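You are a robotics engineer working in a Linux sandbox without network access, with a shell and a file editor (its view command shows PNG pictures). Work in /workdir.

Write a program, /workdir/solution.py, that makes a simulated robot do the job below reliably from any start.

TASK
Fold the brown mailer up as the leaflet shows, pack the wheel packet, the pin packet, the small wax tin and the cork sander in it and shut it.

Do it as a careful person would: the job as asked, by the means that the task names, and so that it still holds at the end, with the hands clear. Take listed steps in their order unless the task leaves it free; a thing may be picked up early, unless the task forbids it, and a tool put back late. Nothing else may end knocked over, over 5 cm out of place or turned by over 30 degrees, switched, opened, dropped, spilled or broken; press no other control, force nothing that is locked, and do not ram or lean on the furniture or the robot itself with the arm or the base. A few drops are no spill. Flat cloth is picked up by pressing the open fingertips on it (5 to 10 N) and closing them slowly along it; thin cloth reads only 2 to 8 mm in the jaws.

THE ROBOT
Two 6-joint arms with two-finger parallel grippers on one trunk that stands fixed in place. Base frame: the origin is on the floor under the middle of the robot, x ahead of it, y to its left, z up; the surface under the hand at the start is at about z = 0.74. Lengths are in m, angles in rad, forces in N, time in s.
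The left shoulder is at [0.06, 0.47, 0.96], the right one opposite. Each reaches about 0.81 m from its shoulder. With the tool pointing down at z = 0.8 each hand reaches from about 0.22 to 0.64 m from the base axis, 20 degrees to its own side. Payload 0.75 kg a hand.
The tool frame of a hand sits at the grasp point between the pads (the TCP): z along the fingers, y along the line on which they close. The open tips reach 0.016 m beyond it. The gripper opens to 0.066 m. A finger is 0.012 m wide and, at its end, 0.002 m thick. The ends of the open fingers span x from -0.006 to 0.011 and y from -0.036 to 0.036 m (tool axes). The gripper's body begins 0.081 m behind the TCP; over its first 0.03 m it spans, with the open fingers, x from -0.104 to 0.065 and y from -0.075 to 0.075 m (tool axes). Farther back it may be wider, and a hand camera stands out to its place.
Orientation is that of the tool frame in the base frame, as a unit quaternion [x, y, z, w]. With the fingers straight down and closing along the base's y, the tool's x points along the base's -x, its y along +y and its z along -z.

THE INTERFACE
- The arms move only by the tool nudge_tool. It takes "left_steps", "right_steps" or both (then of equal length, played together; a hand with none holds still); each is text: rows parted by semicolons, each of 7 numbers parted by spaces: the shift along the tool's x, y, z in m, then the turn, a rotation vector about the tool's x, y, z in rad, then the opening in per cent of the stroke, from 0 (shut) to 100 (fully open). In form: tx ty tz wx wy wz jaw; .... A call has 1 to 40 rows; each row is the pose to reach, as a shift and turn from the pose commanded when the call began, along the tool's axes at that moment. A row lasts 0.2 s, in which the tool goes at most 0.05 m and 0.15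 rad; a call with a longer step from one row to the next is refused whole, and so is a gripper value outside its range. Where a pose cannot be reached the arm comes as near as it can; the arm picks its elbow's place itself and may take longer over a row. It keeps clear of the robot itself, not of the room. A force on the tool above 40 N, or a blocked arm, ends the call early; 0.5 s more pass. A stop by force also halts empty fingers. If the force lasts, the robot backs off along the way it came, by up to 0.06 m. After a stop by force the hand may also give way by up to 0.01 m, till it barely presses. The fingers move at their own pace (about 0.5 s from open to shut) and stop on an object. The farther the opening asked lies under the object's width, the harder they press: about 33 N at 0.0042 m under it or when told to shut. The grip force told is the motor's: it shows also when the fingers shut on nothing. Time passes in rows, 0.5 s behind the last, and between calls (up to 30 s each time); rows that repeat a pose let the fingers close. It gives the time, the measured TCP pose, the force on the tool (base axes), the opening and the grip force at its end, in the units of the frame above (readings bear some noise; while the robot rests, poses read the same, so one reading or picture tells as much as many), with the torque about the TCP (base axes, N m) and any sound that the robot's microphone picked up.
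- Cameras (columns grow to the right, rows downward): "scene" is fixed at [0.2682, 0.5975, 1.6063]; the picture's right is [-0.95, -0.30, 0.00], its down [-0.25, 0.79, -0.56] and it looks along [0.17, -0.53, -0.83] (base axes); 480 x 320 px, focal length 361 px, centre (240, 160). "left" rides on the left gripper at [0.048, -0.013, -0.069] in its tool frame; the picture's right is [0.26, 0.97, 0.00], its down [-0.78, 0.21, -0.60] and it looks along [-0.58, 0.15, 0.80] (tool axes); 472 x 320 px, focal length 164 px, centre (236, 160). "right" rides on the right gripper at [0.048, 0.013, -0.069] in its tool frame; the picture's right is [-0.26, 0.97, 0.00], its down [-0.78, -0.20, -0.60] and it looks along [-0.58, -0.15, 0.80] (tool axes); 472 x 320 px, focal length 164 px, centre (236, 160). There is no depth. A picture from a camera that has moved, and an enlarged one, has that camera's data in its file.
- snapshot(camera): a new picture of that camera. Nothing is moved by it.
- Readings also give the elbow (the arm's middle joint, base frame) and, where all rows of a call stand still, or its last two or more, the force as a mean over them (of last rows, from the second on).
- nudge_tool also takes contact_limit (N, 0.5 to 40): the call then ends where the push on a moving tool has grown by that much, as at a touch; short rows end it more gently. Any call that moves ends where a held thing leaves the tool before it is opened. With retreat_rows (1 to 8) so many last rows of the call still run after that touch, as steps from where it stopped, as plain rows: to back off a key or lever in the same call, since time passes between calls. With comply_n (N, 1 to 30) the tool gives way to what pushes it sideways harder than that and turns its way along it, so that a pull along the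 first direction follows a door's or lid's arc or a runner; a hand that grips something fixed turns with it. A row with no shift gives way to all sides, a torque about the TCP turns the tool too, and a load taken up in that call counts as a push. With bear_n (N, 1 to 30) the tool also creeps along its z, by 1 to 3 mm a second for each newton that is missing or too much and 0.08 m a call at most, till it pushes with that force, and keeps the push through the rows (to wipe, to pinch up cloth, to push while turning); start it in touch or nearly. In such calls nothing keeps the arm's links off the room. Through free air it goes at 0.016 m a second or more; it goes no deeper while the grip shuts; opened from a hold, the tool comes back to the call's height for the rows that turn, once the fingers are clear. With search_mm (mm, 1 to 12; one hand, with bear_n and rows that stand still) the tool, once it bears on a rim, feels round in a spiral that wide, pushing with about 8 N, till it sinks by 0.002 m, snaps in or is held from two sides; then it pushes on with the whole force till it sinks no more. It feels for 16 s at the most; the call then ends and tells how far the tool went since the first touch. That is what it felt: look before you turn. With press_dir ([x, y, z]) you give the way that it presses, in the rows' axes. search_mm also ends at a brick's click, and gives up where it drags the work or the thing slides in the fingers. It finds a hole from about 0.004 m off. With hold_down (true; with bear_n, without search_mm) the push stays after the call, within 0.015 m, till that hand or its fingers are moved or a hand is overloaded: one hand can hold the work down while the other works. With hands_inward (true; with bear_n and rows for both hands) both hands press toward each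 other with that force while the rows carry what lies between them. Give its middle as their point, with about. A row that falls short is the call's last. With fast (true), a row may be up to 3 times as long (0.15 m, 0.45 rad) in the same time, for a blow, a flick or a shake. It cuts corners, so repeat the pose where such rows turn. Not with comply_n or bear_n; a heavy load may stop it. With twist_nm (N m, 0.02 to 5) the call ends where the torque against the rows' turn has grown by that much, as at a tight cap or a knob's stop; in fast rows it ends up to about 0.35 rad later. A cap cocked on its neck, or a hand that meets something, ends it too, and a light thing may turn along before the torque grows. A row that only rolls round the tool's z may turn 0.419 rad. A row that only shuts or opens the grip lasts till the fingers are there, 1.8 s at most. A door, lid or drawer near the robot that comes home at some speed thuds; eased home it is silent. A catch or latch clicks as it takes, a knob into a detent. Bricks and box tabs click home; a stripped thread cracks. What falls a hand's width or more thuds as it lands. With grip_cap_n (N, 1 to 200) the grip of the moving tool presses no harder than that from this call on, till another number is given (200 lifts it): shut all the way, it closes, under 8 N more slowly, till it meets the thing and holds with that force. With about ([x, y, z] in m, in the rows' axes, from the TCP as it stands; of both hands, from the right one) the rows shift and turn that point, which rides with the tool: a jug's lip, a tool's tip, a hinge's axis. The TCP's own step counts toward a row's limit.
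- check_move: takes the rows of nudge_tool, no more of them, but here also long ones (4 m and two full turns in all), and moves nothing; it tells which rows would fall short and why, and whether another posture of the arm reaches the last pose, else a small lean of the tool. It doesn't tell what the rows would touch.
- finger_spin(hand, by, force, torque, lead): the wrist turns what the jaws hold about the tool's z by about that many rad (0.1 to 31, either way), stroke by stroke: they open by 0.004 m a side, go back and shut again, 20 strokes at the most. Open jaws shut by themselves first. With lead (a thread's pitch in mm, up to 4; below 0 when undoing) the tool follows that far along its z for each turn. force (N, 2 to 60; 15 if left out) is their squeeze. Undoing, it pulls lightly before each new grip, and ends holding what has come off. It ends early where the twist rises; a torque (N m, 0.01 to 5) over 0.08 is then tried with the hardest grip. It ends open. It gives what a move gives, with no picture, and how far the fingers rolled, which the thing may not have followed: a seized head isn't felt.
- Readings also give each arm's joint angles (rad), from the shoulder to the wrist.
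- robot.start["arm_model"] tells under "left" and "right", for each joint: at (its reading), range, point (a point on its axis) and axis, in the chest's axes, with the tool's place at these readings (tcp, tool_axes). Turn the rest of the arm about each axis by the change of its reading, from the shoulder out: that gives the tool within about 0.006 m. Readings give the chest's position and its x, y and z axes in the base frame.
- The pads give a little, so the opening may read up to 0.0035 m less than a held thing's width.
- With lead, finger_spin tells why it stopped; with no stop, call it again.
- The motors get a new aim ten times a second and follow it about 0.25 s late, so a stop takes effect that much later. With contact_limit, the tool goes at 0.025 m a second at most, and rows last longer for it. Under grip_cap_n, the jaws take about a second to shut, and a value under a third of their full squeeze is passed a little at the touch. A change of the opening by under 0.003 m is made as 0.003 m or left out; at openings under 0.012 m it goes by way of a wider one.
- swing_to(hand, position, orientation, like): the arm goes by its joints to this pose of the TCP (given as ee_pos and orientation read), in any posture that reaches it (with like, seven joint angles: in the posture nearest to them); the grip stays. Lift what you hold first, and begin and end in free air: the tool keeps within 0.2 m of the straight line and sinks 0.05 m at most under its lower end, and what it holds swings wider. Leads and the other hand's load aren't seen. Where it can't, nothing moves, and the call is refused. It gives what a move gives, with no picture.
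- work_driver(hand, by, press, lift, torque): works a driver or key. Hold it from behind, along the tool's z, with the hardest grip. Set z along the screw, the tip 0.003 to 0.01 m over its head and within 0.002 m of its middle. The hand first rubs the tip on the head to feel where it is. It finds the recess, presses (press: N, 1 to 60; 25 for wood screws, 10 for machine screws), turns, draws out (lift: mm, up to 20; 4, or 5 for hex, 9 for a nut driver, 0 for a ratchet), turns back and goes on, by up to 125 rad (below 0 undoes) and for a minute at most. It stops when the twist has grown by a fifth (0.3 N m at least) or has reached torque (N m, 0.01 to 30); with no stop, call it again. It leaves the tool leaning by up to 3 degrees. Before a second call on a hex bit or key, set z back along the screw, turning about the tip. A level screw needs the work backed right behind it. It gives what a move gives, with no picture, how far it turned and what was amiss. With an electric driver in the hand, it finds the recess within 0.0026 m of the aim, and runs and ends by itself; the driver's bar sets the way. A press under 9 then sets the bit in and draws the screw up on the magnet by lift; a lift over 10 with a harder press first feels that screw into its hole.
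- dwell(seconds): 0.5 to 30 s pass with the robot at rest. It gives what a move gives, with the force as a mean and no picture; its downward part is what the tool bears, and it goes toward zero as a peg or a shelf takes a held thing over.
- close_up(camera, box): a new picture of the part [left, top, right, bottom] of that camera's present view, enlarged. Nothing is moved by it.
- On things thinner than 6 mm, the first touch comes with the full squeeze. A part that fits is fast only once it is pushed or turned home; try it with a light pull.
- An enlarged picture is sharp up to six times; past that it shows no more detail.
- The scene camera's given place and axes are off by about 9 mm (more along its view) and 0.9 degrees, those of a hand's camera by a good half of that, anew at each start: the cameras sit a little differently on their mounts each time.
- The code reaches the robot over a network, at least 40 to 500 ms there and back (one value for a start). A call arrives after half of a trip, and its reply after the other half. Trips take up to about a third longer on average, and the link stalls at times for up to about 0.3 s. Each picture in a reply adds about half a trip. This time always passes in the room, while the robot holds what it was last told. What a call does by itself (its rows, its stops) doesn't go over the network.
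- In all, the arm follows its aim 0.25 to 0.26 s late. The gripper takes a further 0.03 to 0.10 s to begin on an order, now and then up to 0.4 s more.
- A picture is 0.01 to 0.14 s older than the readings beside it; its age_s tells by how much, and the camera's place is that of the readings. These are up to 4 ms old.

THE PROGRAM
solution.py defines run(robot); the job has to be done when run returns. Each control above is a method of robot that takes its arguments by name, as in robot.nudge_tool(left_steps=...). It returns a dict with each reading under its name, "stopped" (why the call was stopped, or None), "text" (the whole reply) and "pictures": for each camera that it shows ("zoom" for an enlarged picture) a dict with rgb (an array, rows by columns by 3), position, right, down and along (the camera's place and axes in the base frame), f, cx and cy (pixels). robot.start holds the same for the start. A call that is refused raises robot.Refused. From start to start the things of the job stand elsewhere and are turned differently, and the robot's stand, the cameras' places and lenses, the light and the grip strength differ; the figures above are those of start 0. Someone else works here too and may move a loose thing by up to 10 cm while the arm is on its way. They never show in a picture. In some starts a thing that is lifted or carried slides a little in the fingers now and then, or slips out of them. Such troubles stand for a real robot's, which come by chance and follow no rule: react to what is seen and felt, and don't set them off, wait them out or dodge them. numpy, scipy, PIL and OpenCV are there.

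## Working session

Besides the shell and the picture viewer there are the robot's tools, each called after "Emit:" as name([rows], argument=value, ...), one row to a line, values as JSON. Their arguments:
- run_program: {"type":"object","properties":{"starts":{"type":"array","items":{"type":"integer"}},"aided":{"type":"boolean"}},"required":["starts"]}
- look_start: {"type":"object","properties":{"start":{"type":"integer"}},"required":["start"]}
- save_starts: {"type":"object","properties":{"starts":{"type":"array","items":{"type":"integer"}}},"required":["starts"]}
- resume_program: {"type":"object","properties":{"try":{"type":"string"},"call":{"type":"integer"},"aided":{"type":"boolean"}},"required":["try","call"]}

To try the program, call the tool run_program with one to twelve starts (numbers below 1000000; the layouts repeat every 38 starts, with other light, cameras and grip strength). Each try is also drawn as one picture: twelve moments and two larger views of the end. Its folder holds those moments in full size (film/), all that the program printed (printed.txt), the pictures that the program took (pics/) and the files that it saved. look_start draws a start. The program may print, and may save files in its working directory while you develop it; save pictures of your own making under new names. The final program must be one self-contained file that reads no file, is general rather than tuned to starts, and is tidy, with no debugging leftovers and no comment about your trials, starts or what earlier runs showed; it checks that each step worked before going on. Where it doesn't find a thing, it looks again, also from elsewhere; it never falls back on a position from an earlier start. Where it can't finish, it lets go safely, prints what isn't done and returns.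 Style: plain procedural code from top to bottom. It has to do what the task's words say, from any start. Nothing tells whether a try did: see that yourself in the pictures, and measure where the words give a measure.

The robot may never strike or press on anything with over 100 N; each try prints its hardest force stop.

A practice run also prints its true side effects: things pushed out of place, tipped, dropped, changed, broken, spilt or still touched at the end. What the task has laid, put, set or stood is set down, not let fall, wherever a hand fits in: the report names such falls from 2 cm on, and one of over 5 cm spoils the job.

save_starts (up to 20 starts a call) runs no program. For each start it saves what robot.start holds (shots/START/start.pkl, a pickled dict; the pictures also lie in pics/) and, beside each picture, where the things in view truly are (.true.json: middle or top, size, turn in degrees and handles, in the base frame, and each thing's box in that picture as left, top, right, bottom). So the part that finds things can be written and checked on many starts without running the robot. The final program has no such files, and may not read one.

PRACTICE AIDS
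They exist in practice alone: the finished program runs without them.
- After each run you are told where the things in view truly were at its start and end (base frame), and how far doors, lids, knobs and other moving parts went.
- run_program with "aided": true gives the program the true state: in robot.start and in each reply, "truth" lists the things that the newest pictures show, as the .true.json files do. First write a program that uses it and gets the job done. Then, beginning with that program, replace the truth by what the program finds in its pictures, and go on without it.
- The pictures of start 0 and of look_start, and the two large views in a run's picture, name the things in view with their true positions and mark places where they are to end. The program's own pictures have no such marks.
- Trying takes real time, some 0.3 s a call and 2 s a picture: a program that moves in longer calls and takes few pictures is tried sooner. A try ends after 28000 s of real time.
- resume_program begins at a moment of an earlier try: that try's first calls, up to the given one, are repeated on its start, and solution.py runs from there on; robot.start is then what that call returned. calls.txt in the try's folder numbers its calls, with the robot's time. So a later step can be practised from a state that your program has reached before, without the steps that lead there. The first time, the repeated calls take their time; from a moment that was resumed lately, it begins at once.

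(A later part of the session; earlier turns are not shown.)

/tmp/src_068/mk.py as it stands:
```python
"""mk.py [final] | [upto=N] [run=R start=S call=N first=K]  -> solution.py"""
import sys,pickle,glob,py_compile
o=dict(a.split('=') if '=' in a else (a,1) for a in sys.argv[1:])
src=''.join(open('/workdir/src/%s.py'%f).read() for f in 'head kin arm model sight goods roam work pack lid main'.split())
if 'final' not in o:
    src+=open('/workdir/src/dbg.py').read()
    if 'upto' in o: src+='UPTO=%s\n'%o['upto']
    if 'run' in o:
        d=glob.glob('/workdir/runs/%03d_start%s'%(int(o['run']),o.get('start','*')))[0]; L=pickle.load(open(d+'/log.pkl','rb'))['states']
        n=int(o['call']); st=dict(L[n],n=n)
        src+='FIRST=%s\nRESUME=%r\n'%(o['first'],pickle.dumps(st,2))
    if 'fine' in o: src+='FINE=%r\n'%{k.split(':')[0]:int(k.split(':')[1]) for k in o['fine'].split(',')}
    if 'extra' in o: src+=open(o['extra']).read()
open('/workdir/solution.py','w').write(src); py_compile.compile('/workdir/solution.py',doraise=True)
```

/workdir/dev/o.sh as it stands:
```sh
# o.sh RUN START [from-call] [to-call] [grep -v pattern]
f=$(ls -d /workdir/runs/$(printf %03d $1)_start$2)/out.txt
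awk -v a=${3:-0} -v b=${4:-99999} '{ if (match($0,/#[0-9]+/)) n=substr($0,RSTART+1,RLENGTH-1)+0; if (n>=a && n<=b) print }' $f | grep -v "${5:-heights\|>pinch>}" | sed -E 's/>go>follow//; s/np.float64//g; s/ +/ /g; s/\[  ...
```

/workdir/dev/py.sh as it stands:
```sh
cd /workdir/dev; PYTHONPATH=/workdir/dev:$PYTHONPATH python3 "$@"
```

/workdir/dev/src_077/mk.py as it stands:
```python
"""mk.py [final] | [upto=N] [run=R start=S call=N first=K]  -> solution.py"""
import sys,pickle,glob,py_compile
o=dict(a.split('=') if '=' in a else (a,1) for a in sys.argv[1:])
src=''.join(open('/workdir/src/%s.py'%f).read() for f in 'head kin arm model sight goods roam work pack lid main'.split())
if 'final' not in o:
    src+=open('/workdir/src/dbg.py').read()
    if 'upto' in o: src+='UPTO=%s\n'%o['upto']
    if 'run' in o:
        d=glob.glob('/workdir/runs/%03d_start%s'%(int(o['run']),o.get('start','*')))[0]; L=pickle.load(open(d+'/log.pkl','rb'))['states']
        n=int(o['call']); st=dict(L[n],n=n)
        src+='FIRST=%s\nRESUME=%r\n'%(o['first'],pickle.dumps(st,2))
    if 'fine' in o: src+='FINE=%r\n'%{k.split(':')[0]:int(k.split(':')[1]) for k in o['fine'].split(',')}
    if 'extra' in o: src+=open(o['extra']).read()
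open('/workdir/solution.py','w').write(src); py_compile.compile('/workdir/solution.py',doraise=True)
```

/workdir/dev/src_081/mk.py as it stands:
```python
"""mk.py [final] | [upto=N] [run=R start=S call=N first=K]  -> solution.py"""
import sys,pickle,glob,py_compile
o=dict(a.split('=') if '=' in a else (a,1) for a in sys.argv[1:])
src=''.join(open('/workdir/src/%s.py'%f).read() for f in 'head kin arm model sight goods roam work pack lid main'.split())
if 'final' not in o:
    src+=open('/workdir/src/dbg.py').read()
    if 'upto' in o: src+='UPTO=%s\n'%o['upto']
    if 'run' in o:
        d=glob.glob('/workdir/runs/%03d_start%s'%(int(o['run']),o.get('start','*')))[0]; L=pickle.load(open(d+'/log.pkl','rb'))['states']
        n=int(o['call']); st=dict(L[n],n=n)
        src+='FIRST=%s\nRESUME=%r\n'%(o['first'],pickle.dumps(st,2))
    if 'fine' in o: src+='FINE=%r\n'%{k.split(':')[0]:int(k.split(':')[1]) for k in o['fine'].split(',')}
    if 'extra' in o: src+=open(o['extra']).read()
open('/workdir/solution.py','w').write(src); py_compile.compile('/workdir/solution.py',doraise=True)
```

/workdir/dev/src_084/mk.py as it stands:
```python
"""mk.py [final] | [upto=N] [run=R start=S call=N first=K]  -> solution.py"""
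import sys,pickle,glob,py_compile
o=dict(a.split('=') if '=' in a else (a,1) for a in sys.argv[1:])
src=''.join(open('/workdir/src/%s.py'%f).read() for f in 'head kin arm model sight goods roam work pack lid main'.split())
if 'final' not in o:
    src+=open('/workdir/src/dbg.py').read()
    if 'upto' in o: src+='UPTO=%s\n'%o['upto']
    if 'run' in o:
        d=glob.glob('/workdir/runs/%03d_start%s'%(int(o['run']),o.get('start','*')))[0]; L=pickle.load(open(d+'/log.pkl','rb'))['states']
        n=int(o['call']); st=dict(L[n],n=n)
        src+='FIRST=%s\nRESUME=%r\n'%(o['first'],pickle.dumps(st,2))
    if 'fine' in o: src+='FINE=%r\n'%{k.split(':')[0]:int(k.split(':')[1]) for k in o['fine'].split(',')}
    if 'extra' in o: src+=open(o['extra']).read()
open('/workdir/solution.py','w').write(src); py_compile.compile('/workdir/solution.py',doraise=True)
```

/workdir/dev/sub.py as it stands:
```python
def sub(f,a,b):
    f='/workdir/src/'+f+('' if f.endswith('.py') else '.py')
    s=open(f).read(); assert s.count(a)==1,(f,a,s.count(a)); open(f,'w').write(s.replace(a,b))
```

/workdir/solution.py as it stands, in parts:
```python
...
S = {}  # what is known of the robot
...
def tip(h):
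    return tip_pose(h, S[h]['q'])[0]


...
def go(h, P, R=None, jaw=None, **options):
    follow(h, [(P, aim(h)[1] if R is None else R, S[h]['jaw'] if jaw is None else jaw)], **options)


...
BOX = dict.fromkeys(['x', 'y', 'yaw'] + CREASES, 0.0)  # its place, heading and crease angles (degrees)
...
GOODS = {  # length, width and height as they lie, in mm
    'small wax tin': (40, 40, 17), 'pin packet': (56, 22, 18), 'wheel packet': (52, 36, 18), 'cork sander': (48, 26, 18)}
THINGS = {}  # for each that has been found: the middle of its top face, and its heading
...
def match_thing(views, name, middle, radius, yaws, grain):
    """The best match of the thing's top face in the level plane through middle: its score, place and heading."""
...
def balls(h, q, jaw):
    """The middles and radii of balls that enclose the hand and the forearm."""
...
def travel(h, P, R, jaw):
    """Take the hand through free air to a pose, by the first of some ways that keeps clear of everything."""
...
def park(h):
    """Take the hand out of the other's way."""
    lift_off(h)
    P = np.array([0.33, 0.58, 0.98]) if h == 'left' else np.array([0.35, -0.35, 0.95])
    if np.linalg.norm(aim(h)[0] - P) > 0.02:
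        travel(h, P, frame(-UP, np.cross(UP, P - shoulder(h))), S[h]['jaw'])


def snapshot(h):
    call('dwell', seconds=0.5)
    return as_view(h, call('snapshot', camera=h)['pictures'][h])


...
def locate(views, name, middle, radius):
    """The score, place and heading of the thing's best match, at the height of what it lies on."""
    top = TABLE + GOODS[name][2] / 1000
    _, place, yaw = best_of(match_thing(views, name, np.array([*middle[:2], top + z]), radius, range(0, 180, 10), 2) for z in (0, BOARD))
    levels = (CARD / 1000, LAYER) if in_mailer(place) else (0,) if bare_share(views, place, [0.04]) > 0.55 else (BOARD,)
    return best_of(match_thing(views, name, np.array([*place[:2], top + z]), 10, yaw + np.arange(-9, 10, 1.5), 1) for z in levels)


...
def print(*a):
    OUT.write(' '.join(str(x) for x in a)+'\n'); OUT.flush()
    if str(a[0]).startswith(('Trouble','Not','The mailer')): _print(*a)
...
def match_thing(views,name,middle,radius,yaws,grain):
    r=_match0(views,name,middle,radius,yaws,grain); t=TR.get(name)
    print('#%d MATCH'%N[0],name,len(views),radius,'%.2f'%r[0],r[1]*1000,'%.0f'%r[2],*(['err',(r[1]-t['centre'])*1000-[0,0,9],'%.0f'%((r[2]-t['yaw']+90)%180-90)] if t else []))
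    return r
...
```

```bash
cd /workdir && cat src/work.py
```

```text
# ---------------------------------------------------------------- handling the card

def named(panel, su):
    """The panel on the side su: -1 is the mailer's left, 1 its right."""
    return panel + ('R' if su > 0 else 'L')


def on_panel(panel, at, angles, off=0):
    """The point off mm beyond a panel's outer face."""
    M, t = fold(angles)[panel]
    return W(*(M @ [*at, -off] + t))


def panel_pose(hold, angles, jaw=0):
    """The fingers on both faces of a panel; hold is its name, a place and a heading on it, and the hand's way round."""
    panel, at, heading, sign = hold
    M = fold(angles)[panel][0]
    return on_panel(panel, at, angles, -CARD / 2), frame(D(*(M @ unit([*heading, 0]))), sign * D(*M[:, 2])), jaw


def toward(azimuth, tilt, su):
    """Tool axes, camera on top, for fingers tilted toward an azimuth (0 inward from the side su, 90 toward the lid)."""
    way = D(-su * np.cos(np.radians(azimuth)), np.sin(np.radians(azimuth)), 0)
    return frame(leaning(way, tilt), np.cross(way, UP))


def approach(pose, out, rise=0.04):
    """Bring the left hand to a pose, the last stretch straight from out."""
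    P, R, jaw = pose
    travel('left', P + out + UP * rise, R, jaw)
    for share, step in ((1, 0.015), (0.45, 0.008), (0, 0.008)):
        go('left', P + out * share, step=step, learn=True)
    if np.linalg.norm(P - tip('left')) > 0.0015:
        go('left', P)


def pinch(thickness):
    if abs(grip('left', 0) - thickness) > 0.6 * thickness:
        raise Trouble('the fingers missed the card')


def lead(points):
    """Lead the card that the left hand grips."""
    if not follow('left', points, holding=True):
        raise Trouble('the card slipped from the fingers')


def let_go(jaw, back=0.05):
    grip('left', jaw)
    away('left', -aim('left')[1][:, 2] * back)


def carry(x, y, yaw, **options):
    """Move the left hand so that the mailer slides with it to this place and heading."""
    (P, R), start = aim('left'), W(0, 0, 0)
    shift, turn = [x, y, TABLE] - start, (yaw - BOX['yaw'] + 180) % 360 - 180
    points = [(start + shift * s + yawed(turn * s) @ (P - start), yawed(turn * s) @ R, S['left']['jaw']) for s in np.arange(1, 9) / 8]
    held = follow('left', points, 0.01, 0.05, holding=True, **options)
    turn = np.degrees(turn_of(aim('left')[1] @ R.T)[2])
    BOX['x'], BOX['y'], _ = aim('left')[0] + yawed(turn) @ (start - P)
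    BOX['yaw'] += turn
    if not held:
        raise Trouble('the mailer slipped from the fingers')


def stands_at(x, y, yaw, near=0.015, degrees=6):
    return np.hypot(BOX['x'] - x, BOX['y'] - y) < near and abs((BOX['yaw'] - yaw + 180) % 360 - 180) < degrees


def hold_down(su, at=(84, -14), jaw=50, loose=()):
    """Pin the side su with the right hand's open fingertips: on its finished wall, or where it lies flat."""
    if S['right']['pressing'] and S['hold'] == (su, at):
        return
    lift_off('right')
    S['hold'] = su, at
    if BOX[named('outer', su)] > 45:
        P, R = W(su * at[0], at[1], 60), toward(0, 45, su)
    else:
        P, jaw = W(su * 188, 0, CARD), 66
        out = P - shoulder('right')
        R = frame(leaning(out, np.interp(np.hypot(*out[:2]), [0.55, 0.64, 0.72], [5, 28, 47])), np.cross(UP, out))
    travel('left', W(-su * 130, -60, 170), aim('left')[1], S['left']['jaw'])
    travel('right', P + UP * 0.06 + D(su * 0.03, 0, 0), R, jaw)
    land('right', P)
    press('right', 20 if jaw == 66 else 16, hold_down=True)
    look(*loose, su=-su)


# ---------------------------------------------------------------- front and back walls

def slide_blank(x):
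    """Draw the flat blank to where the left arm has room round it, first aside and then square, by its far ends in turn."""
    last = None
    for tries in range(7):
        if stands_at(x, 0.33, -86, 0.03, 10 + 3 * tries):
            return
        spots = [W(u, v, CARD) for u, v in ((-186, 0), (-102, 168), (186, 0))]
        last = np.argmin([abs(np.hypot(*(P - shoulder('left'))[:2]) - 0.38) + (P[0] < 0.275) + 0.15 * (k == last)
                          for k, P in enumerate(spots)])
        P = spots[last]
        travel('left', P + UP * 0.05, handy('left', P, -UP, D(0, 1, 0)), 66)
        land('left', P)
        S['left']['pressing'] = True
        carry(x, 0.33, BOX['yaw'] if BOX['y'] < 0.27 else -86, bear_n=6 + tries)
        away('left', UP * 0.06)
        look()
    raise Trouble('the blank would not slide into place')


def pinch_roll(ear, sv, failures):
    """Raise a flat ear a little: one fingertip presses behind its crease, the other takes its edge, and the hand rolls."""
    roll, squeeze, give = (34, 5 + failures % 3, 7) if BOX[ear] < 8 else (40, 3 + failures % 3, 10)
    inward, pivot = D(1, 0, 0), W(-81.8, sv * 80, CARD)
    R = handy('left', pivot, -UP, inward)

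    def pose(angle, jaw=66):
        M = rotv(D(0, np.radians(angle), 0))
        return pivot - M @ inward * STROKE / 2, M @ R, jaw

    def heights(angle, force):
        bear('left', [pose(angle)] * 3, force)
        return finger('left', -inward)[2], finger('left', inward)[2]

    P, tilted, _ = pose(-5)
    travel('left', P + UP * 0.06, tilted, 66)
    grip('left', 66, squeeze)
    land('left', P + UP * 0.003)
    pivot += aim('left')[0] - P
    table, angle = heights(-5, 12)[0], 0.5
    outer, inner = heights(angle, 12)
    step = inner - table
    if step > 0.0015:
        for _ in range(4):
            miss = outer - inner + step - 0.0007 + 0.0003 * (failures % 2)  # the outer fingertip is to skim the table
            if abs(miss) < 0.00025:
                break
            angle -= np.clip(0.8 * np.degrees(miss / STROKE), -1.5, 1.5)
            outer, inner = heights(angle, 14)
        gap = grip('left', 43.6, squeeze)
        if gap > 47:
            bear('left', [pose(angle + (roll - angle) * (k / 36) ** 1.6, gap - give) for k in range(1, 37)], 10)
            BOX[ear] += 12
            away('left', UP * 0.008)
            grip('left', 66)
            P, level, _ = pose(5)
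            go('left', P + UP * 0.04, level, step=0.006)
    away('left', UP * 0.03)


def take_ear(hold, angles, jaw, slope):
    """Grip the ear by its faces, coming in level (slope 0) to get under it, or along it (slope 1)."""
    P, R, _ = panel_pose(hold, angles)
    P[2] = max(P[2], TABLE + 0.009 + jaw / 2000 * abs(R[2, 1]))  # the lower finger must not skim the table
    approach((P, R, jaw), -unit(R[:, 2] * [1, 1, slope]) * 0.037, 0.05)
    pinch(CARD)


def bend(hold, wall, path):
    """Lead the gripped ear through pairs of angles, its wall's and its own."""
    for a, b in zip(path, path[1:]):
        steps = stages([a, b], int(np.abs(np.subtract(a, b)).max() / 4) + 1)
        lead([panel_pose(hold, {wall: w, hold[0]: e}) for w, e in steps])
        BOX[wall], BOX[hold[0]] = b


def crease_ear(wall, ear, sv, station):
    """Take the raised ear by its faces, set the blank straight by it, and crease it well."""
    hold, level = (ear, (-118, sv * 82), (1, 0), -1), BOX[wall]
    take_ear(hold, {wall: level, ear: 42}, 40, 0)
    carry(*station)
    bend(hold, wall, [(level, 42), (level, 118), (level, 62)])
    let_go(24)
    BOX[ear] = 57


def lift_wall(wall, ear, sv, station):
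    """Lever the wall up by its ear, and far enough over that it stays upright."""
    start = BOX[wall], BOX[ear]
    hold = ear, (-104, sv * (97 if BOX[wall] < 45 else 102)), (0.85, -sv * 0.53), sv  # a deep grip to raise it, a long lever to bend it
    take_ear(hold, BOX, 24, 1)
    path = [pair for pair in ((10, 46), (28, 31), (50, 14), (90, 0)) if pair[0] > start[0] + 5]
    bend(hold, wall, [start] + path[:-1])
    carry(*station)
    bend(hold, wall, [(BOX[wall], BOX[ear]), (90, 0), (125, -25), (145, -50)])
    P, R, _ = panel_pose(hold, {wall: 155, ear: -58})
    for k, force in enumerate((16, 22, 24)):  # dragged the way that the wall folds, the table's friction helps
        bear('left', [(P + D(0, -sv * 0.001 * (8 * k + i), 0), R, 0) for i in range(8)], force)
    settle('left')
    BOX['x'], BOX['y'], _ = W(0, -sv * 16, 0)
    bend(hold, wall, [(145, -50), (125, -25), (97, 0)])
    let_go(24, 0.07)
    BOX[wall] = 83


def raise_wall(wall, flat_station, half_station):
    sv, ear = (1, 'earB') if wall == 'back' else (-1, 'earF')
    enough, failures = 87, 0
    for _ in range(20):
        if BOX[wall] > enough:
            return
        if BOX[ear + 'L'] + 0.8 * BOX[wall] > 47 or BOX[wall] > 45:
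            lift_wall(wall, ear + 'L', sv, half_station)
            enough -= 2.5
            look(wall, ear + 'L', ear + 'R')
            continue
        before = BOX[ear + 'L']
        if before > 21:
            crease_ear(wall, ear + 'L', sv, flat_station)
        else:
            pinch_roll(ear + 'L', sv, failures)
        look(ear + 'L')
        failures = 0 if BOX[ear + 'L'] > before + 5 else failures + 1
    raise Trouble('the %s wall would not stand' % wall)


# ---------------------------------------------------------------- ears and side walls

def back_ear_pose(su, angle):
    """The shut fingertips behind the back ear."""
    ear = named('earB', su)
    P = on_panel(ear, (su * 130, 72), {'back': BOX['back'], ear: angle}, 4.5)
    return P, toward(np.interp(angle, [70, 160], [0, 65]), np.interp(angle, [30, 90], [44, 38]), su), 0


def front_ear_pose(su, angle):
    """One fingertip outside the front wall, the other outside its ear."""
    ear = named('earF', su)
    angles, off = {'front': BOX['front'], ear: angle}, 9 * np.cos(np.radians(angle / 2))
    a = on_panel('front', (su * np.interp(angle, [60, 115], [75, 51]), -86), angles, 1.4 * off)
    b = on_panel(ear, (su * 131, -86), angles, off)
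    return (a + b) / 2, frame(leaning(D(0, 1, 0), np.interp(angle, [0, 120], [12, 0])), b - a), np.linalg.norm(a - b) * 1000


def fold_ears(su):
    back, front = named('earB', su), named('earF', su)
    for _ in range(4):
        if min(BOX[back], BOX[front]) > 72:
            return
        hold_down(-su, loose=(back, front))
        if BOX[back] <= 72:
            start = min(BOX[back], 0) - 15
            approach(back_ear_pose(su, start), D(su * 0.05, -0.05 * np.tan(np.radians(start)), 0.04))
            follow('left', [back_ear_pose(su, e) for e in [*np.arange(start, 166, 5), *range(150, 69, -10)]])
            away('left', -aim('left')[1][:, 2] * 0.07)
            BOX[back] = 85
        if BOX[front] <= 72:
            start = min(BOX[front], 0) - 5
            approach(front_ear_pose(su, start), D(0, -0.012, 0), 0.06)
            follow('left', [front_ear_pose(su, e) for e in [*np.arange(start, 167, 4), *range(150, 69, -10)]])
            away('left', UP * 0.07)
            BOX[front] = 86
        look(back, front, su=su)
    raise Trouble('the ears would not stay in')


def tipped_pose(su, wall, angle, drop=0):
    """The grip on the front wall while the mailer is tipped over its crease on the side su."""
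    P, R, _ = panel_pose(('front', (-su * 30, -100), (su * 0.64, 0.77), 1), {'front': wall})
    M, pivot = rotv(D(0, su * np.radians(angle), 0)), W(su * 93.3, 0, CARD / 2)
    return pivot + M @ (P - pivot) - UP * drop, M @ R, 0


def start_side(su, station):
    """Tip the mailer onto its side, so that the table creases the outer wall and a finger gets under it."""
    outer = named('outer', su)
    for _ in range(4):
        if BOX[outer] > 20 and stands_at(*station):
            return
        park('right')
        look(su=su)
        wall = BOX['front']
        P, R, _ = tipped_pose(su, wall, 0)
        approach((P, R, 40), -R[:, 2] * 0.04)
        pinch(CARD)
        if BOX[outer] <= 20:
            lead([tipped_pose(su, wall, e, 0.002 * min(1, e / 20)) for e in range(4, 81, 4)])
            BOX[outer] = 35
            lead([tipped_pose(su, wall, e) for e in range(76, -1, -4)])
        lead([tipped_pose(su, 91, 0)])
        carry(*station)
        let_go(26)
        look(outer, su=su)
    raise Trouble('the outer wall would not rise')


def set_upright(su):
    """Bring the back wall upright by its ear, so that the ear lies low enough for the side wall to roll over it."""
    hold = named('earB', su), (su * 118, 97), (-su * 0.55, -0.83), -su
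    P, R, _ = panel_pose(hold, BOX)
    approach((P, R, 30), -R[:, 2] * 0.04)
    pinch(CARD)
    bend(hold, 'back', [(BOX['back'], BOX[hold[0]]), (96, 88), (90, 88)])
    let_go(24)


WRAP = [  # outer wall, top strip, inner wall; the hand's lean toward the front; its place on the inner wall
    (11, 0, 0, 15, 25, 42), (50, 2, 2, 18, 28, 42), (75, 4, 4, 22, 32, 42), (90, 14, 12, 26, 36, 42),
    (90, 45, 12, 32, 40, 42), (90, 65, 12, 38, 42, 42), (90, 90, 15, 42, 42, 40), (90, 90, 45, 45, 42, 38)]


def astride(su, inner_tip, tilt, lean, gap, jaw):
    """The hand over the side wall with its inner fingertip at a place of the mailer's frame."""
    tilt, lean = np.radians([tilt, lean])
    y, z = np.array([-su * np.cos(tilt), 0, np.sin(tilt)]), np.array([-su * np.sin(tilt), np.tan(lean), -np.cos(tilt)])
    return W(*(inner_tip - y * gap / 2)), frame(D(*z), D(*y) * -su), jaw


def wrap_pose(su, outer, top, inner, lean, v, r):
    """One fingertip on the inner wall, the other finger behind the outer wall."""
    side = [named(panel, su) for panel in ('outer', 'top', 'inner')]
    curl = max(0, BOX[side[1]] + BOX[side[2]] - 12 - top - inner)  # left by an earlier roll
    outer = max(outer, BOX[side[0]] - 15)
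    tilt = np.interp(outer + top + inner + curl, [83, 116, 147, 167, 195, 225], [48, 46, 40, 32, 18, 2])
    M, t = fold(dict(zip(side, (outer, top, inner + curl))))[side[2]]
    b = M @ [su * (158 + r), v, 0] + t
    gap = (96 + 58 * np.cos(np.radians(outer)) - su * b[0]) / np.cos(np.radians(tilt)) + np.interp(inner, [12, 55], [10, 0])
    return astride(su, b, tilt, lean, np.clip(gap, 12, 66), np.clip(gap, 12, 66))


def squeeze_pose(su, tilt, lean, z, spare):
    """The fingers on both faces of the double wall, spare mm wider than it."""
    shut = 9 + max(0, (60 - z) * np.tan(np.radians(-tilt - 7.5)))
    return astride(su, np.array([su * 85.5, 42, z]), tilt, lean, shut - spare, shut + spare)


def roll_side(su):
    """Raise the outer wall and roll the inner wall over the ears."""
    approach(wrap_pose(su, *WRAP[0]), D(su * 0.035, 0, 0.007), 0.06)
    follow('left', [wrap_pose(su, *row) for row in stages(WRAP, 5)])
    BOX.update({named('outer', su): 90, named('top', su): 80, named('inner', su): 100})


def squeeze_side(su):
    """Squeeze the double wall shut, so tilted that the inner finger lifts the tabs over the base; then rock it down."""
    clicks = S['clicks']
    follow('left', [squeeze_pose(su, -11, 45, 25, 15)], 0.004, 0.04)
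    grip('left', S['left']['jaw'], 20)
    follow('left', [squeeze_pose(su, -11, 45, 25 + (15 - spare) / 4, spare) for spare in range(14, -5, -1)])
    grip('left', 0, 20)
    rock = [(*squeeze_pose(su, tilt, 50 + tilt / 2, 28, 0)[:2], 0) for tilt in range(-11, 4)]
    follow('left', rock)
    for k, push in enumerate((12, 18, 18, 22, 22, 24, 24)):  # rocking inward, the inner finger draws its wall down
        press('left', push, rock[::-1] if k % 2 == 0 else rock)
        if S['clicks'] > clicks:
            break
    grip('left', 24)
    away('left', UP * 0.07 - aim('left')[1][:, 2] * 0.03)


def press_tabs(su, v):
    P = W(su * 89, v, 62)
    travel('left', P + UP * 0.05, handy('left', P, leaning(D(0, 1, 0), 5 + max(0, v + 30)), D(0, 1, 0)), 0)
    land('left', P)
    for force in (12, 22):
        press('left', force)
    away('left', UP * 0.06)


def finish_side(su, station):
    """Roll the side wall over and press it until both tabs have clicked into the base."""
    outer, inner = named('outer', su), named('inner', su)
    clicks = S.setdefault(named('clicks', su), S['clicks'])
    for tries in range(8):
        if S['clicks'] >= clicks + 2:
            break
        if tries:
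            look(outer, inner, su=su)
        if BOX[outer] <= 75 and not stands_at(*station, 0.025, 9):
            start_side(su, station)
        hold_down(-su)
        if BOX[outer] <= 75:
            if BOX['back'] < 86:
                set_upright(su)
            roll_side(su)
            squeeze_side(su)
        elif tries % 3:
            press_tabs(su, 25 * (tries % 3) - 55)
        else:
            approach(squeeze_pose(su, 0, 45, 28, 40), UP * 0.05, 0.02)
            squeeze_side(su)
    else:
        raise Trouble('the tabs would not click home')
    LOCKED.update(['front', 'back'], [named(panel, su) for panel in ('outer', 'top', 'inner', 'earF', 'earB')])
    BOX.update(dict.fromkeys(LOCKED, 89.5))
    look(su=su)
    hold_down(-su)
    press_tabs(su, -30)
    look(su=su)


def move_mailer(su, *stations):
    """Slide the mailer through the stations by its finished wall on the side su."""
    for _ in range(4):
        if stands_at(*stations[-1]):
            return
        park('right')
        look(su=su)
        approach((W(su * 90, -18, 34), frame(leaning(D(0, 1, 0), 6), D(1, 0, 0)), 36), UP * 0.04)
        pinch(9)
        for station in stations:
            if station is stations[-1] or not stands_at(*stations[-1], 1, 100):
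                carry(*station)
        grip('left', 36)
        away('left', UP * 0.07)
        look(su=su)
    raise Trouble('the mailer would not slide into place')
```

```bash
cd /workdir && cat src/lid.py; W=190 dev/o.sh 84 27 455 526 | head -50
```

```text
# ---------------------------------------------------------------- wings, flap and lid

def across(a, b, z):
    """The hand pointing along z, one fingertip at b and the other over or under a."""
    d = a - b
    d = d - UP * (d @ z) / z[2]
    return b + d / 2, frame(z, -d), np.linalg.norm(d) * 1000


def lid_angles(**angles):
    return {'back': BOX['back'], 'lid': BOX['lid'], **angles}


def twist_pose(su, angle, loose=0):
    """One finger in front of the lid, the other behind the wing."""
    wing = named('wing', su)
    angles = lid_angles(**{wing: angle})
    a = on_panel('lid', (su * np.interp(angle, [0, 40], [64, 55]), 185), angles, -10 - loose)
    b = on_panel(wing, (su * 116, 186), angles, np.interp(angle, [0, 90], [13, 3]) + loose)
    return across(a, b, leaning(D(-su * 0.5, 1, 0), 24))


def wing_pose(su, angle):
    """One finger behind the lid, the other outside the wing."""
    wing = named('wing', su)
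    angles, off = lid_angles(**{wing: angle}), 8 * np.cos(np.radians(angle / 2))
    a, b = on_panel('lid', (su * 56, 190), angles, off), on_panel(wing, (su * 112, 190), angles, off)
    return across(a, b, unit(D(-su * np.interp(angle, [40, 110], [0.25, 0.45]), -np.interp(angle, [40, 150], [0.24, 0]), -1)))


def fold_wing(su):
    """Twist the wing half way in, then squeeze it flat onto the lid, so that it springs back square."""
    wing = named('wing', su)
    for _ in range(5):
        if BOX[wing] > 82:
            return
        hold_down(-su)
        if BOX[wing] < 35:
            approach(twist_pose(su, 0, 10), D(su * 0.05, 0, 0), 0.02)
            follow('left', [twist_pose(su, e) for e in range(0, 116, 5)] + [twist_pose(su, e, 3) for e in range(100, 39, -10)])
            away('left', UP * 0.045 + D(0, -0.015, 0))
            away('left', D(su * 0.08, 0, 0))
            BOX[wing] = 55
        else:
            approach(wing_pose(su, 35), D(su * 0.02, 0.025, 0), 0.02)
            follow('left', [wing_pose(su, e) for e in [*range(40, 173, 3), *range(160, 59, -10)]])
            away('left', D(su * 0.05, 0.03, 0.03))
            BOX[wing] = 92
        look(wing, su=su)
    raise Trouble('a wing would not stay in')


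def crease_pose(lid, flap, jaw=0):
    """The fingers along the flap, their tips near its crease."""
    return panel_pose(('flap', (0, 238), (0, -1), -1), lid_angles(lid=lid, flap=flap), jaw)


def crease_flap():
    for _ in range(4):
        if BOX['flap'] > 42:
            return
        hold_down(1, (88, -32), 30)
        start = BOX['lid'], BOX['flap']
        approach(crease_pose(*start, 40), D(-0.1, 0, 0), 0.02)
        pinch(CARD)
        lead([crease_pose(*row) for row in stages([start, (-6, max(20, start[1])), (-14, 60), (-16, 112)], 10)])
        grip('left', 20)
        follow('left', [crease_pose(*row, 24) for row in stages([(-16, 112), (-3, 55)], 10)])
        away('left', -aim('left')[1][:, 2] * 0.06)
        BOX['flap'] = 54
        look('lid', 'flap')
    raise Trouble('the flap would not stay bent')


def flap_pose(lid, flap, tilt):
    """One fingertip on the flap, the other on the lid or behind it."""
    angles = lid_angles(lid=lid, flap=flap)
    b = on_panel('flap', (0, 254.3), angles, 0.5)
    R = frame(leaning(D(0, 1, 0), tilt), D(0, 1, 0))
    normal = D(*fold(angles)['lid'][0][:, 2])
    gap = min(56, 1000 * (on_panel('lid', (0, 200), angles, 0.5) - b) @ normal / (R[:, 1] @ normal) + np.interp(flap, [40, 95], [20, 0]))
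    return b + R[:, 1] * gap / 2000, R, gap


def shutting_pose(lid, v, z):
    """One fingertip on the lid, the other clear of the flap and the front wall."""
    a, b = on_panel('lid', (0, 194), lid_angles(lid=lid), 0.5), W(0, v, z)
    return (a + b) / 2, frame(np.cross(a - b, D(1, 0, 0)), a - b), np.linalg.norm(a - b) * 1000


FOLD_IN = [(-3, 35, -18), (4, 60, -20), (12, 85, -24), (14, 105, -20), (14, 125, -13), (16, 125, -11)]  # lid, flap, the hand's tilt
LOWER = [(52, 125, 24), (62, 125, 33), (69, 120, 38)]
SHUT = [(69, -44, 69), (73, -60, 70), (80, -78, 66), (87, -83, 60)]  # lid, and the place of the outer fingertip


def tuck_flap():
    """Squeeze the flap toward the lid and bring the lid down, so that the flap enters behind the front wall."""
    hold_down(1, (88 if BOX['lid'] < 15 else 94, -32), 30)
    path = np.array(FOLD_IN, float)
    if BOX['lid'] > 8:
        path[:2, 1] = 50, 75
        path += np.outer(np.maximum(0, min(BOX['lid'], 48) + np.array([-4, 2, 4, 4, 0, 0]) - path[:, 0]), [1, 0, 1])
    P, R, jaw = flap_pose(*path[0])
    approach((P, R, jaw), -R[:, 2] * 0.03, 0.03)
    follow('left', [flap_pose(*row) for row in stages(path, 6)])
    BOX.update(lid=path[-1, 0], flap=120)
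    park('right')
    follow('left', [flap_pose(*row) for row in stages([path[-1]] + LOWER, 6)])
    lower = UP * (aim('left')[0] - tip('left'))  # by which the lid holds the hand back
    follow('left', [(P + lower, R, jaw) for P, R, jaw in [flap_pose(*LOWER[-1])] * 4 + [shutting_pose(*row) for row in stages(SHUT, 5)]])
    away('left', D(0, 0.02, 0.07))
    BOX.update(lid=85, flap=92)


def press_lid():
    P = W(0, -38, 62)
    R = handy('left', P, leaning(D(0, 1, 0), 5), D(1, 0, 0))
    travel('left', P + UP * 0.08, R, 40)
    follow('left', [(P + UP * z, R, 40) for z in np.arange(0.05, 0.001, -0.003)])
    press('left', 12)
    away('left', UP * 0.08)
    BOX.update(lid=90, flap=90)


def shut_lid():
    """The lid springs half open unless the flap is inside the front wall."""
    for _ in range(6):
        tucked = BOX['lid'] > 60
        if tucked:
            press_lid()
        else:
            tuck_flap()
        look('lid', 'flap')
        if tucked and BOX['lid'] > 86:
            return
    raise Trouble('the lid would not stay shut')


#460 LOOK ok (842, 4) 0.390 0.237 -284.7 | box -2 4 -0 y-0 t0 
#460 STEP fold_ears 1
Trouble: the right hand felt nothing where the mailer should be
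 #479 draw_back>grip r [-80. -15.6 60.2] F0,0,0 g62.1 | box -3 5 -0 y-1 t0 
 #480 draw_back>away r [-116.8 -15.3 116.8] F7,-1,-2 g62.1 | box -9 5 -0 y-1 t0 
#487 LOOK BAD (828, 1) 0.388 0.231 -285.4 | box -2 4 -0 y-1 t0 
#490 LOOK ok (1185, 4) 0.387 0.231 -285.3 | box -2 4 -0 y-1 t0 
 #499 hold_down>press>follow r [-84.4 -14.9 60.5] F-1,1,15 g50.0 | box -4 3 4 y-1 t2 topL=92 
 #500 hold_down>press>bear>follow r [-83. -15.1 60.8] F0,0,16 g50.0 | box -4 3 1 y-1 t0 
 #501 hold_down>look>gaze>travel l [56.9 -91.6 238.4] F0,10,-2 g65.9 | box -4 3 1 y-1 t0 topL=94 innerL=86 
#506 LOOK ok (801, 3) 0.387 0.230 -285.6 | box -3 4 -0 y-0 t0 earFR=-28 earBR=-24 topL=90(95)
 #508 approach l [167.2 127.6 57.7] F0,0,1 g0.0 | box -3 4 -0 y-0 t0 
 #509 approach l [141. 104.2 34.6] F0,3,3 g0.0 | box -3 4 -0 y-0 t0 
 #510 approach l [116.8 85.5 16.8] F0,4,3 g0.0 | box -3 4 -0 y-0 t0 earBR=-14 
 #511 follow l [57.5 34.6 14.6] F1,6,1 g0.0 | box -3 4 -0 y-0 t0 earBR=154 
 #512 follow l [107.9 21.2 18.3] F1,-5,-4 g0.0 | box -3 4 -0 y-0 t0 earBR=82 
 #513 away l [154.2 20.9 70.5] F0,1,-4 g0.0 | box -3 4 -0 y-0 t0 
 #515 approach l [97.2 -90.9 29.6] F0,-2,1 g47.7 | box -3 4 -0 y-0 t0 
 #516 approach l [96.4 -81.8 27.1] F-1,-9,-1 g47.7 | box -3 4 -0 y-0 t0 
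 #517 approach l [97.7 -77.9 30.6] F0,-8,-2 g47.7 | box -3 4 -0 y-0 t0 
 #518 follow l [64.1 -42.8 32.2] F0,-3,0 g49.8 | box -3 4 -0 y-0 t0 earFR=122 
 #519 follow l [90.4 -45.4 33.5] F0,6,0 g61.0 | box -3 4 -0 y-0 t0 earFR=82 
 #520 away l [90.9 -44.9 102.2] F0,1,-2 g61.0 | box -3 4 -0 y-0 t0 
#526 LOOK ok (887, 32) 0.387 0.230 -285.5 | box -3 3 -0 y-1 t0 earFR=81 earBR=80 topL=90(95)
#526 STEP start_side 1 (0.39, 0.24, 75)
```

```bash
cd /workdir && cat dev/sub.py; cat > /tmp/e1.py <<'EOF'
from sub import sub
sub('pack','''def move_thing(h, name, points, width):
    """Pick the thing up, carry it through the points and set it down; give up if it has moved or if it slips out."""
    (place, yaw), (P, R, _) = THINGS[name], points[0]
    park('right' if h == 'left' else 'left')
    travel(h, P - R[:, 2] * 0.05, R, min(66, width + 20))
    score, seen, _ = match_thing([snapshot(h)], name, place, 30, yaw + np.arange(-6, 7, 3), 1)
    if score < 0.2 or np.linalg.norm(seen - place) > 0.007:
        return
    go(h, P - R[:, 2] * 0.02, step=0.015, learn=True)
    go(h, P, jaw=min(66, width + 14), step=0.008)
    if abs(''','''def reach_round(h, name, P, R, width):
    """Lower the open fingers round the thing; tells whether it still lay where it was found and they got down beside it."""
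    place, yaw = THINGS[name]
    travel(h, P - R[:, 2] * 0.05, R, min(66, width + 20))
    for short, spare, step in ((0.02, 20, 0.015), (0, 14, 0.008)):
        score, seen, _ = match_thing([snapshot(h)], name, place, 30, yaw + np.arange(-6, 7, 3), 1)
        if score < 0.2 or np.linalg.norm(seen - place) > 0.007:
            return False
        go(h, P - R[:, 2] * short, jaw=min(66, width + spare), step=step, learn=short > 0)
    return tip(h)[2] < P[2] + 0.005


def move_thing(h, name, points, width):
    """Pick the thing up, carry it through the points and set it down; give up if it has moved or if it slips out."""
    (P, R, _), yaw = points[0], THINGS[name][1]
    park(OTHER[h])
    if not reach_round(h, name, P, R, width):
        go(h, P - R[:, 2] * 0.05, step=0.015)
        return
    if abs(''')
sub('pack','''    park('right' if h == 'left' else 'left')
    views = [view''','''    park(OTHER[h])
    views = [view''')
sub('pack','''    (length, *ends), matches = GOODS[name], []
    for GOODS[name], trust in (((length, *sorted(ends)), 0.8), ((length, *sorted(ends)[::-1]), 1)):  # on its side, or flat
        if trust == 1 or name in THINGS and name != 'small wax tin' and not wide:
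            score, place, yaw = locate(views, name, middle, radius)
            matches.append((score * trust, place, yaw, GOODS[name]))
''','''    length, width, height = sorted(GOODS[name], reverse=True)
    lies, matches = [((length, width, height), 1)], []
    if name in THINGS and length != width and not wide:
        lies.append(((length, height, width), 0.8))  # it may have toppled onto its side
    for size, trust in lies:
        GOODS[name] = size
        score, place, yaw = locate(views, name, middle, radius)
        matches.append((score * trust, place, yaw, size))
''')
sub('roam','''    other = 'right' if h == 'left' else 'left'
    return cKDTree(np.vstack(points)), balls(other, S[other]['q'], S[other]['jaw'])''','''    other = S[OTHER[h]]
    return cKDTree(np.vstack(points)), balls(OTHER[h], other['q'], other['jaw'])''')
sub('roam','''    for BOX[name] in angles:
        scores''','''    for angle in angles:
        BOX[name] = angle
        scores''')
sub('kin','''the arms



SIDE = {'left': 1, 'right': -1}
UPPER, FORE, HAND, BEND = 0.3059, 0.2999, 0.1999, 0.1962
''','''the arms

SIDE = {'left': 1, 'right': -1}
OTHER = {'left': 'right', 'right': 'left'}
UPPER, FORE, HAND = 0.3059, 0.2999, 0.1999  # the lengths of the links
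BEND = 0.1962  # the upper arm's crook
TIP = np.array([0.0025, 0, 0.016])  # the middle between the fingertips, in tool axes
STIFF = np.array([250.0, 265, 227, 30, 100, 30])  # of the joints, in N m per rad
STROKE = 0.066
''')
sub('arm','''TIP = np.array([0.0025, 0, 0.016])
STIFF = np.array([250.0, 265, 227, 30, 100, 30])  # of the joints, in N m per rad
STROKE = 0.066


''','')
EOF
dev/py.sh /tmp/e1.py; python3 src/mk.py final; awk '{ if (length($0)>120) n120++; if (length($0)>130) n130++; if (length($0)>140) n140++ } END {print NR, n120, n130, n140}' solution.py; python3 -m pyflakes solution.py 2>&1 | head; awk 'length($0)>125 {print FILENAME":"FNR": "length($0)}' src/{head,kin,arm,model,sight,goods,roam,work,pack,lid,main}.py | wc -l
```

```text
def sub(f,a,b):
    f='/workdir/src/'+f+('' if f.endswith('.py') else '.py')
    s=open(f).read(); assert s.count(a)==1,(f,a,s.count(a)); open(f,'w').write(s.replace(a,b))
1652 52 22 3
python3.13: No module named pyflakes
31
```

```bash
cd /workdir && awk 'length($0)>120 {f=FILENAME; sub(/src\//,"",f); print f":"FNR":"$0}' src/{head,kin,arm,model,sight,goods,roam,work,pack,lid,main}.py
cat > dev/lint.py <<'EOF'
import ast,re,collections
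s=open('/workdir/solution.py').read(); t=ast.parse(s)
loads=collections.Counter(n.id for n in ast.walk(t) if isinstance(n,ast.Name) and isinstance(n.ctx,ast.Load))
for n in t.body:
    names=[n.name] if isinstance(n,(ast.FunctionDef,ast.ClassDef)) else [x.id for x in ast.walk(n) if isinstance(x,ast.Name) and isinstance(x.ctx,ast.Store)] if isinstance(n,ast.Assign) else [a.asname or a.name for a in n.names] if isinstance(n,(ast.Import,ast.ImportFrom)) else []
    for k in names:
        if not loads[k] and k not in('run','_'): print('unused',k)
    if isinstance(n,ast.FunctionDef):
        ld={x.id for x in ast.walk(n) if isinstance(x,ast.Name) and isinstance(x.ctx,ast.Load)}
        st={x.id for x in ast.walk(n) if isinstance(x,ast.Name) and isinstance(x.ctx,ast.Store)}|{a.arg for a in n.args.args}
        if st-ld-{'_'}: print(n.name,'unused locals',st-ld-{'_'})
print('no doc:',' '.join(n.name for n in t.body if isinstance(n,ast.FunctionDef) and not ast.get_docstring(n) and n.end_lineno-n.lineno>4))
EOF
python3 dev/lint.py
```

```text
arm.py:51:    return q is not None and 0.3 < q[4] < 2.1 and abs(q[3]) < 2.7 and abs(q[5]) < 2.9 and q[1] < 1.15 and 0.4 < q[2] < 2.68
arm.py:65:    return way * friction + np.array([0, -0.026 * load, -0.004, 0, 0, 0]) + np.where(way > 0, trim[0], trim[1]) * np.abs(way)
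arm.py:106:    """Play joint rows. Where the robot stops because a thing leaves the fingers, go on; or, if it was to be held, give False."""
arm.py:116:        text = ';'.join(' '.join('%.6f' % x for x in [*(R0.T @ (p - p0)), *w, percent(jaw)]) for (p, _, jaw), w in zip(steps[:n], turns))
model.py:3:# The blank, in mm: u to the right, v toward the lid. Each panel: parent, a point on its crease, crease direction, outline.
model.py:14:    'front': ('base', (0, -56.5), (-1, 0), mirrored([(4.2, -104.6), (8.8, -108.6), (11, -114.8), (89.9, -114.8), (89.9, -56.5)])),
model.py:17:    'flap': ('lid', (0, 224.3), (1, 0), mirrored([(77.3, 224.6), (77.2, 254.2), (75.5, 262.9), (70.7, 270.4), (62.7, 275.2), (55, 276.7)])),
model.py:22:            ('outer', 'base', 93.3, [(93.3, -56.9), (99, -57.8), (151.3, -57.8), (151.3, 57.8), (99, 57.8), (93.3, 56.9)]),
model.py:27:            ('wing', 'lid', 81.9, [(82.2, 117.5), (91.2, 119), (98.8, 123), (106.5, 129.3), (114.6, 138.8), (123.3, 150.9),
sight.py:25:                at=R.T @ (picture['position'] - p), axes=R.T @ np.column_stack([picture[k] for k in ('right', 'down', 'along')]),
sight.py:53:    return np.any([sample(view['card'], pixels(view, (X - at) @ axes)) < -0.5 for view, (at, axes) in zip(views, cameras)], axis=0)
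sight.py:137:    """Pair the rim points that should show with the steps within reach: from card to table, or from light card to dark."""
sight.py:152:    which, points, at, normal, inner, sharp, length = (x[keep] for x in (RIM_PANEL, RIM, at, normal, inner, sharp, length))
sight.py:158:    signal, card = np.where(inner[:, None], 80 * sample(view['shade'], ray), sample(view['contrast'], ray)), sample(view['card'], ray)
sight.py:167:    return dict(which=which[found], points=points[found], normal=normal[found], goal=(at + normal * shift[:, None])[found],
sight.py:180:            return np.concatenate([((rim_pixels(view, panels, e['which'], e['points']) - e['goal']) * e['normal']).sum(1)
goods.py:4:    'small wax tin': (40, 40, 17), 'pin packet': (56, 22, 18), 'wheel packet': (52, 36, 18), 'cork sander': (48, 26, 18)}
goods.py:21:    return place + np.stack(np.meshgrid(*[np.linspace(-0.5, 0.5, 7)] * 2, [0]), -1).reshape(-1, 3) * GOODS[name] / 1000 @ yawed(yaw).T
goods.py:25:    """The views laid onto the level grid X: the direction of edges (doubled, as complex numbers) and the thing's colour."""
goods.py:36:        like = {'wheel packet': b - g, 'pin packet': r - g - np.abs(g - b)}.get(name, np.minimum(g - b, 2 * (r - g) + 0.3))
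goods.py:47:    allowed = (np.abs(X - middle).max(-1) <= radius / 1000) & (X[..., 0] > S['edge']) & (X[..., 0] < 0.6) & ~(in_mailer(X) & (radius == WIDE))
goods.py:54:        out, normal = (np.abs(z) - 18.5, z ** 2 / (np.abs(z) ** 2 + 1e-9)) if length == width else (np.maximum(a, b), np.sign(a - b))
roam.py:8:        rows += [(k, u, v, CARD / 2) for u in np.arange(low[0] + 6, high[0], 10) for v in np.arange(low[1] + 6, high[1], 10)
roam.py:19:    parts = [(0, s * (jaw / 2 + y), -z, r) for s in (1, -1) for y, z, r in ((2, 4, 5), (5, 16, 10), (9, 33, 15), (13, 53, 20), (16, 75, 25))]
roam.py:21:    parts += [(50, -13 * SIDE[h], -99, 21), (-10, 0, -132, 32), (-52, 0, -134, 28), (-90, 0, -134, 30), (0, 0, -175, 40), (0, 0, -216, 42)]
roam.py:38:    """The least distance of the arm from the mailer, the goods, the other arm, the table, the robot's stand and the leaflet."""
roam.py:68:    ways.sort(key=lambda way: np.linalg.norm(np.diff(way, axis=0) * [3, 3, 3, 1, 1, 0.5], axis=1).sum() + 0.1 * len(way))
roam.py:130:    'right': [(30, 40, 0.32, 30), (-30, 40, 0.26, -30), (0, 40, 0.38, -120), (-60, 40, 0.38, -150), (0, 40, 0.38, 150), (30, 20, 0.38, 150)]}
roam.py:203:    loose, walls = [name for name in loose if name in free], [name for name in ('front', 'back') if name in free and BOX[name] > 20]
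work.py:57:    points = [(start + shift * s + yawed(turn * s) @ (P - start), yawed(turn * s) @ R, S['left']['jaw']) for s in np.arange(1, 9) / 8]
work.py:92:    """Draw the flat blank to where the left arm has room round it, first aside and then square, by its far ends in turn."""
work.py:111:    """Raise a flat ear a little: one fingertip presses behind its crease, the other takes its edge, and the hand rolls."""
work.py:179:    hold = ear, (-104, sv * (97 if BOX[wall] < 45 else 102)), (0.85, -sv * 0.53), sv  # a deep grip to raise it, a long lever to bend it
work.py:231:    return (a + b) / 2, frame(leaning(D(0, 1, 0), np.interp(angle, [0, 120], [12, 0])), b - a), np.linalg.norm(a - b) * 1000
work.py:316:    gap = (96 + 58 * np.cos(np.radians(outer)) - su * b[0]) / np.cos(np.radians(tilt)) + np.interp(inner, [12, 55], [10, 0])
pack.py:4:    'small wax tin': (34, 24, 28), 'pin packet': (-26, 27, 28), 'wheel packet': (-29.5, -18, 4), 'cork sander': (31.5, -17, 4)}
pack.py:9:    return bare(views, middle + np.array([(r * np.cos(a), r * np.sin(a), 0) for r in radii for a in np.arange(0, 6.28, 0.2)])).mean()
pack.py:15:    _, place, yaw = best_of(match_thing(views, name, np.array([*middle[:2], top + z]), radius, range(0, 180, 10), 2) for z in (0, BOARD))
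pack.py:17:    return best_of(match_thing(views, name, np.array([*place[:2], top + z]), 10, yaw + np.arange(-9, 10, 1.5), 1) for z in levels)
pack.py:25:    views = [view for turn in (0, 80, -80) for view in gaze(h, middle, yawed(turn + turned) @ (middle - shoulder(h)), 20, distance)]
pack.py:68:    points = [(P0, R0)] + [(start + (ahead - start) * s, rotv(turn * s) @ R0) for s in np.linspace(0, 1, 25)] + [(P1, R1)]
pack.py:69:    if not all(easy(h, *point) for point in points) or room(h, reading_for(h, P0, R0), min(66, width + 14), surroundings(h, name)) < 0.001:
pack.py:78:    under = [GOODS[other][2] for other in THINGS if other != name and within(top_face(other), (u, v), (length / 2, width / 2 - 2)).any()]
pack.py:97:                for lean, heading in [(lean, BOX['yaw'] + k) for lean in (90, -90) for k in (0, 180, 30, 210, -30, 150)]:
pack.py:100:                    points = easy('right', spot, R1) and route('right', name, R0, spot + UP * 0.053, spot + UP * 0.0085, R1, across_it)
pack.py:107:    """Lower the open fingers round the thing; tells whether it still lay where it was found and they got down beside it."""
pack.py:128:    THINGS[name] = np.array([*P1[:2], points[-1][0][2] + (GOODS[name][2] - 9) / 1000]), yaw + np.degrees(turn_of(R1 @ R.T)[2])
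lid.py:28:    return across(a, b, unit(D(-su * np.interp(angle, [40, 110], [0.25, 0.45]), -np.interp(angle, [40, 150], [0.24, 0]), -1)))
lid.py:40:            follow('left', [twist_pose(su, e) for e in range(0, 116, 5)] + [twist_pose(su, e, 3) for e in range(100, 39, -10)])
lid.py:81:    gap = min(56, 1000 * (on_panel('lid', (0, 200), angles, 0.5) - b) @ normal / (R[:, 1] @ normal) + np.interp(flap, [40, 95], [20, 0]))
lid.py:91:FOLD_IN = [(-3, 35, -18), (4, 60, -20), (12, 85, -24), (14, 105, -20), (14, 125, -13), (16, 125, -11)]  # lid, flap, the hand's tilt
lid.py:110:    follow('left', [(P + lower, R, jaw) for P, R, jaw in [flap_pose(*LOWER[-1])] * 4 + [shutting_pose(*row) for row in stages(SHUT, 5)]])
no doc: pose_of note_readings call begin raise_wall fold_ears press_tabs pack crease_flap press_lid steps run
```

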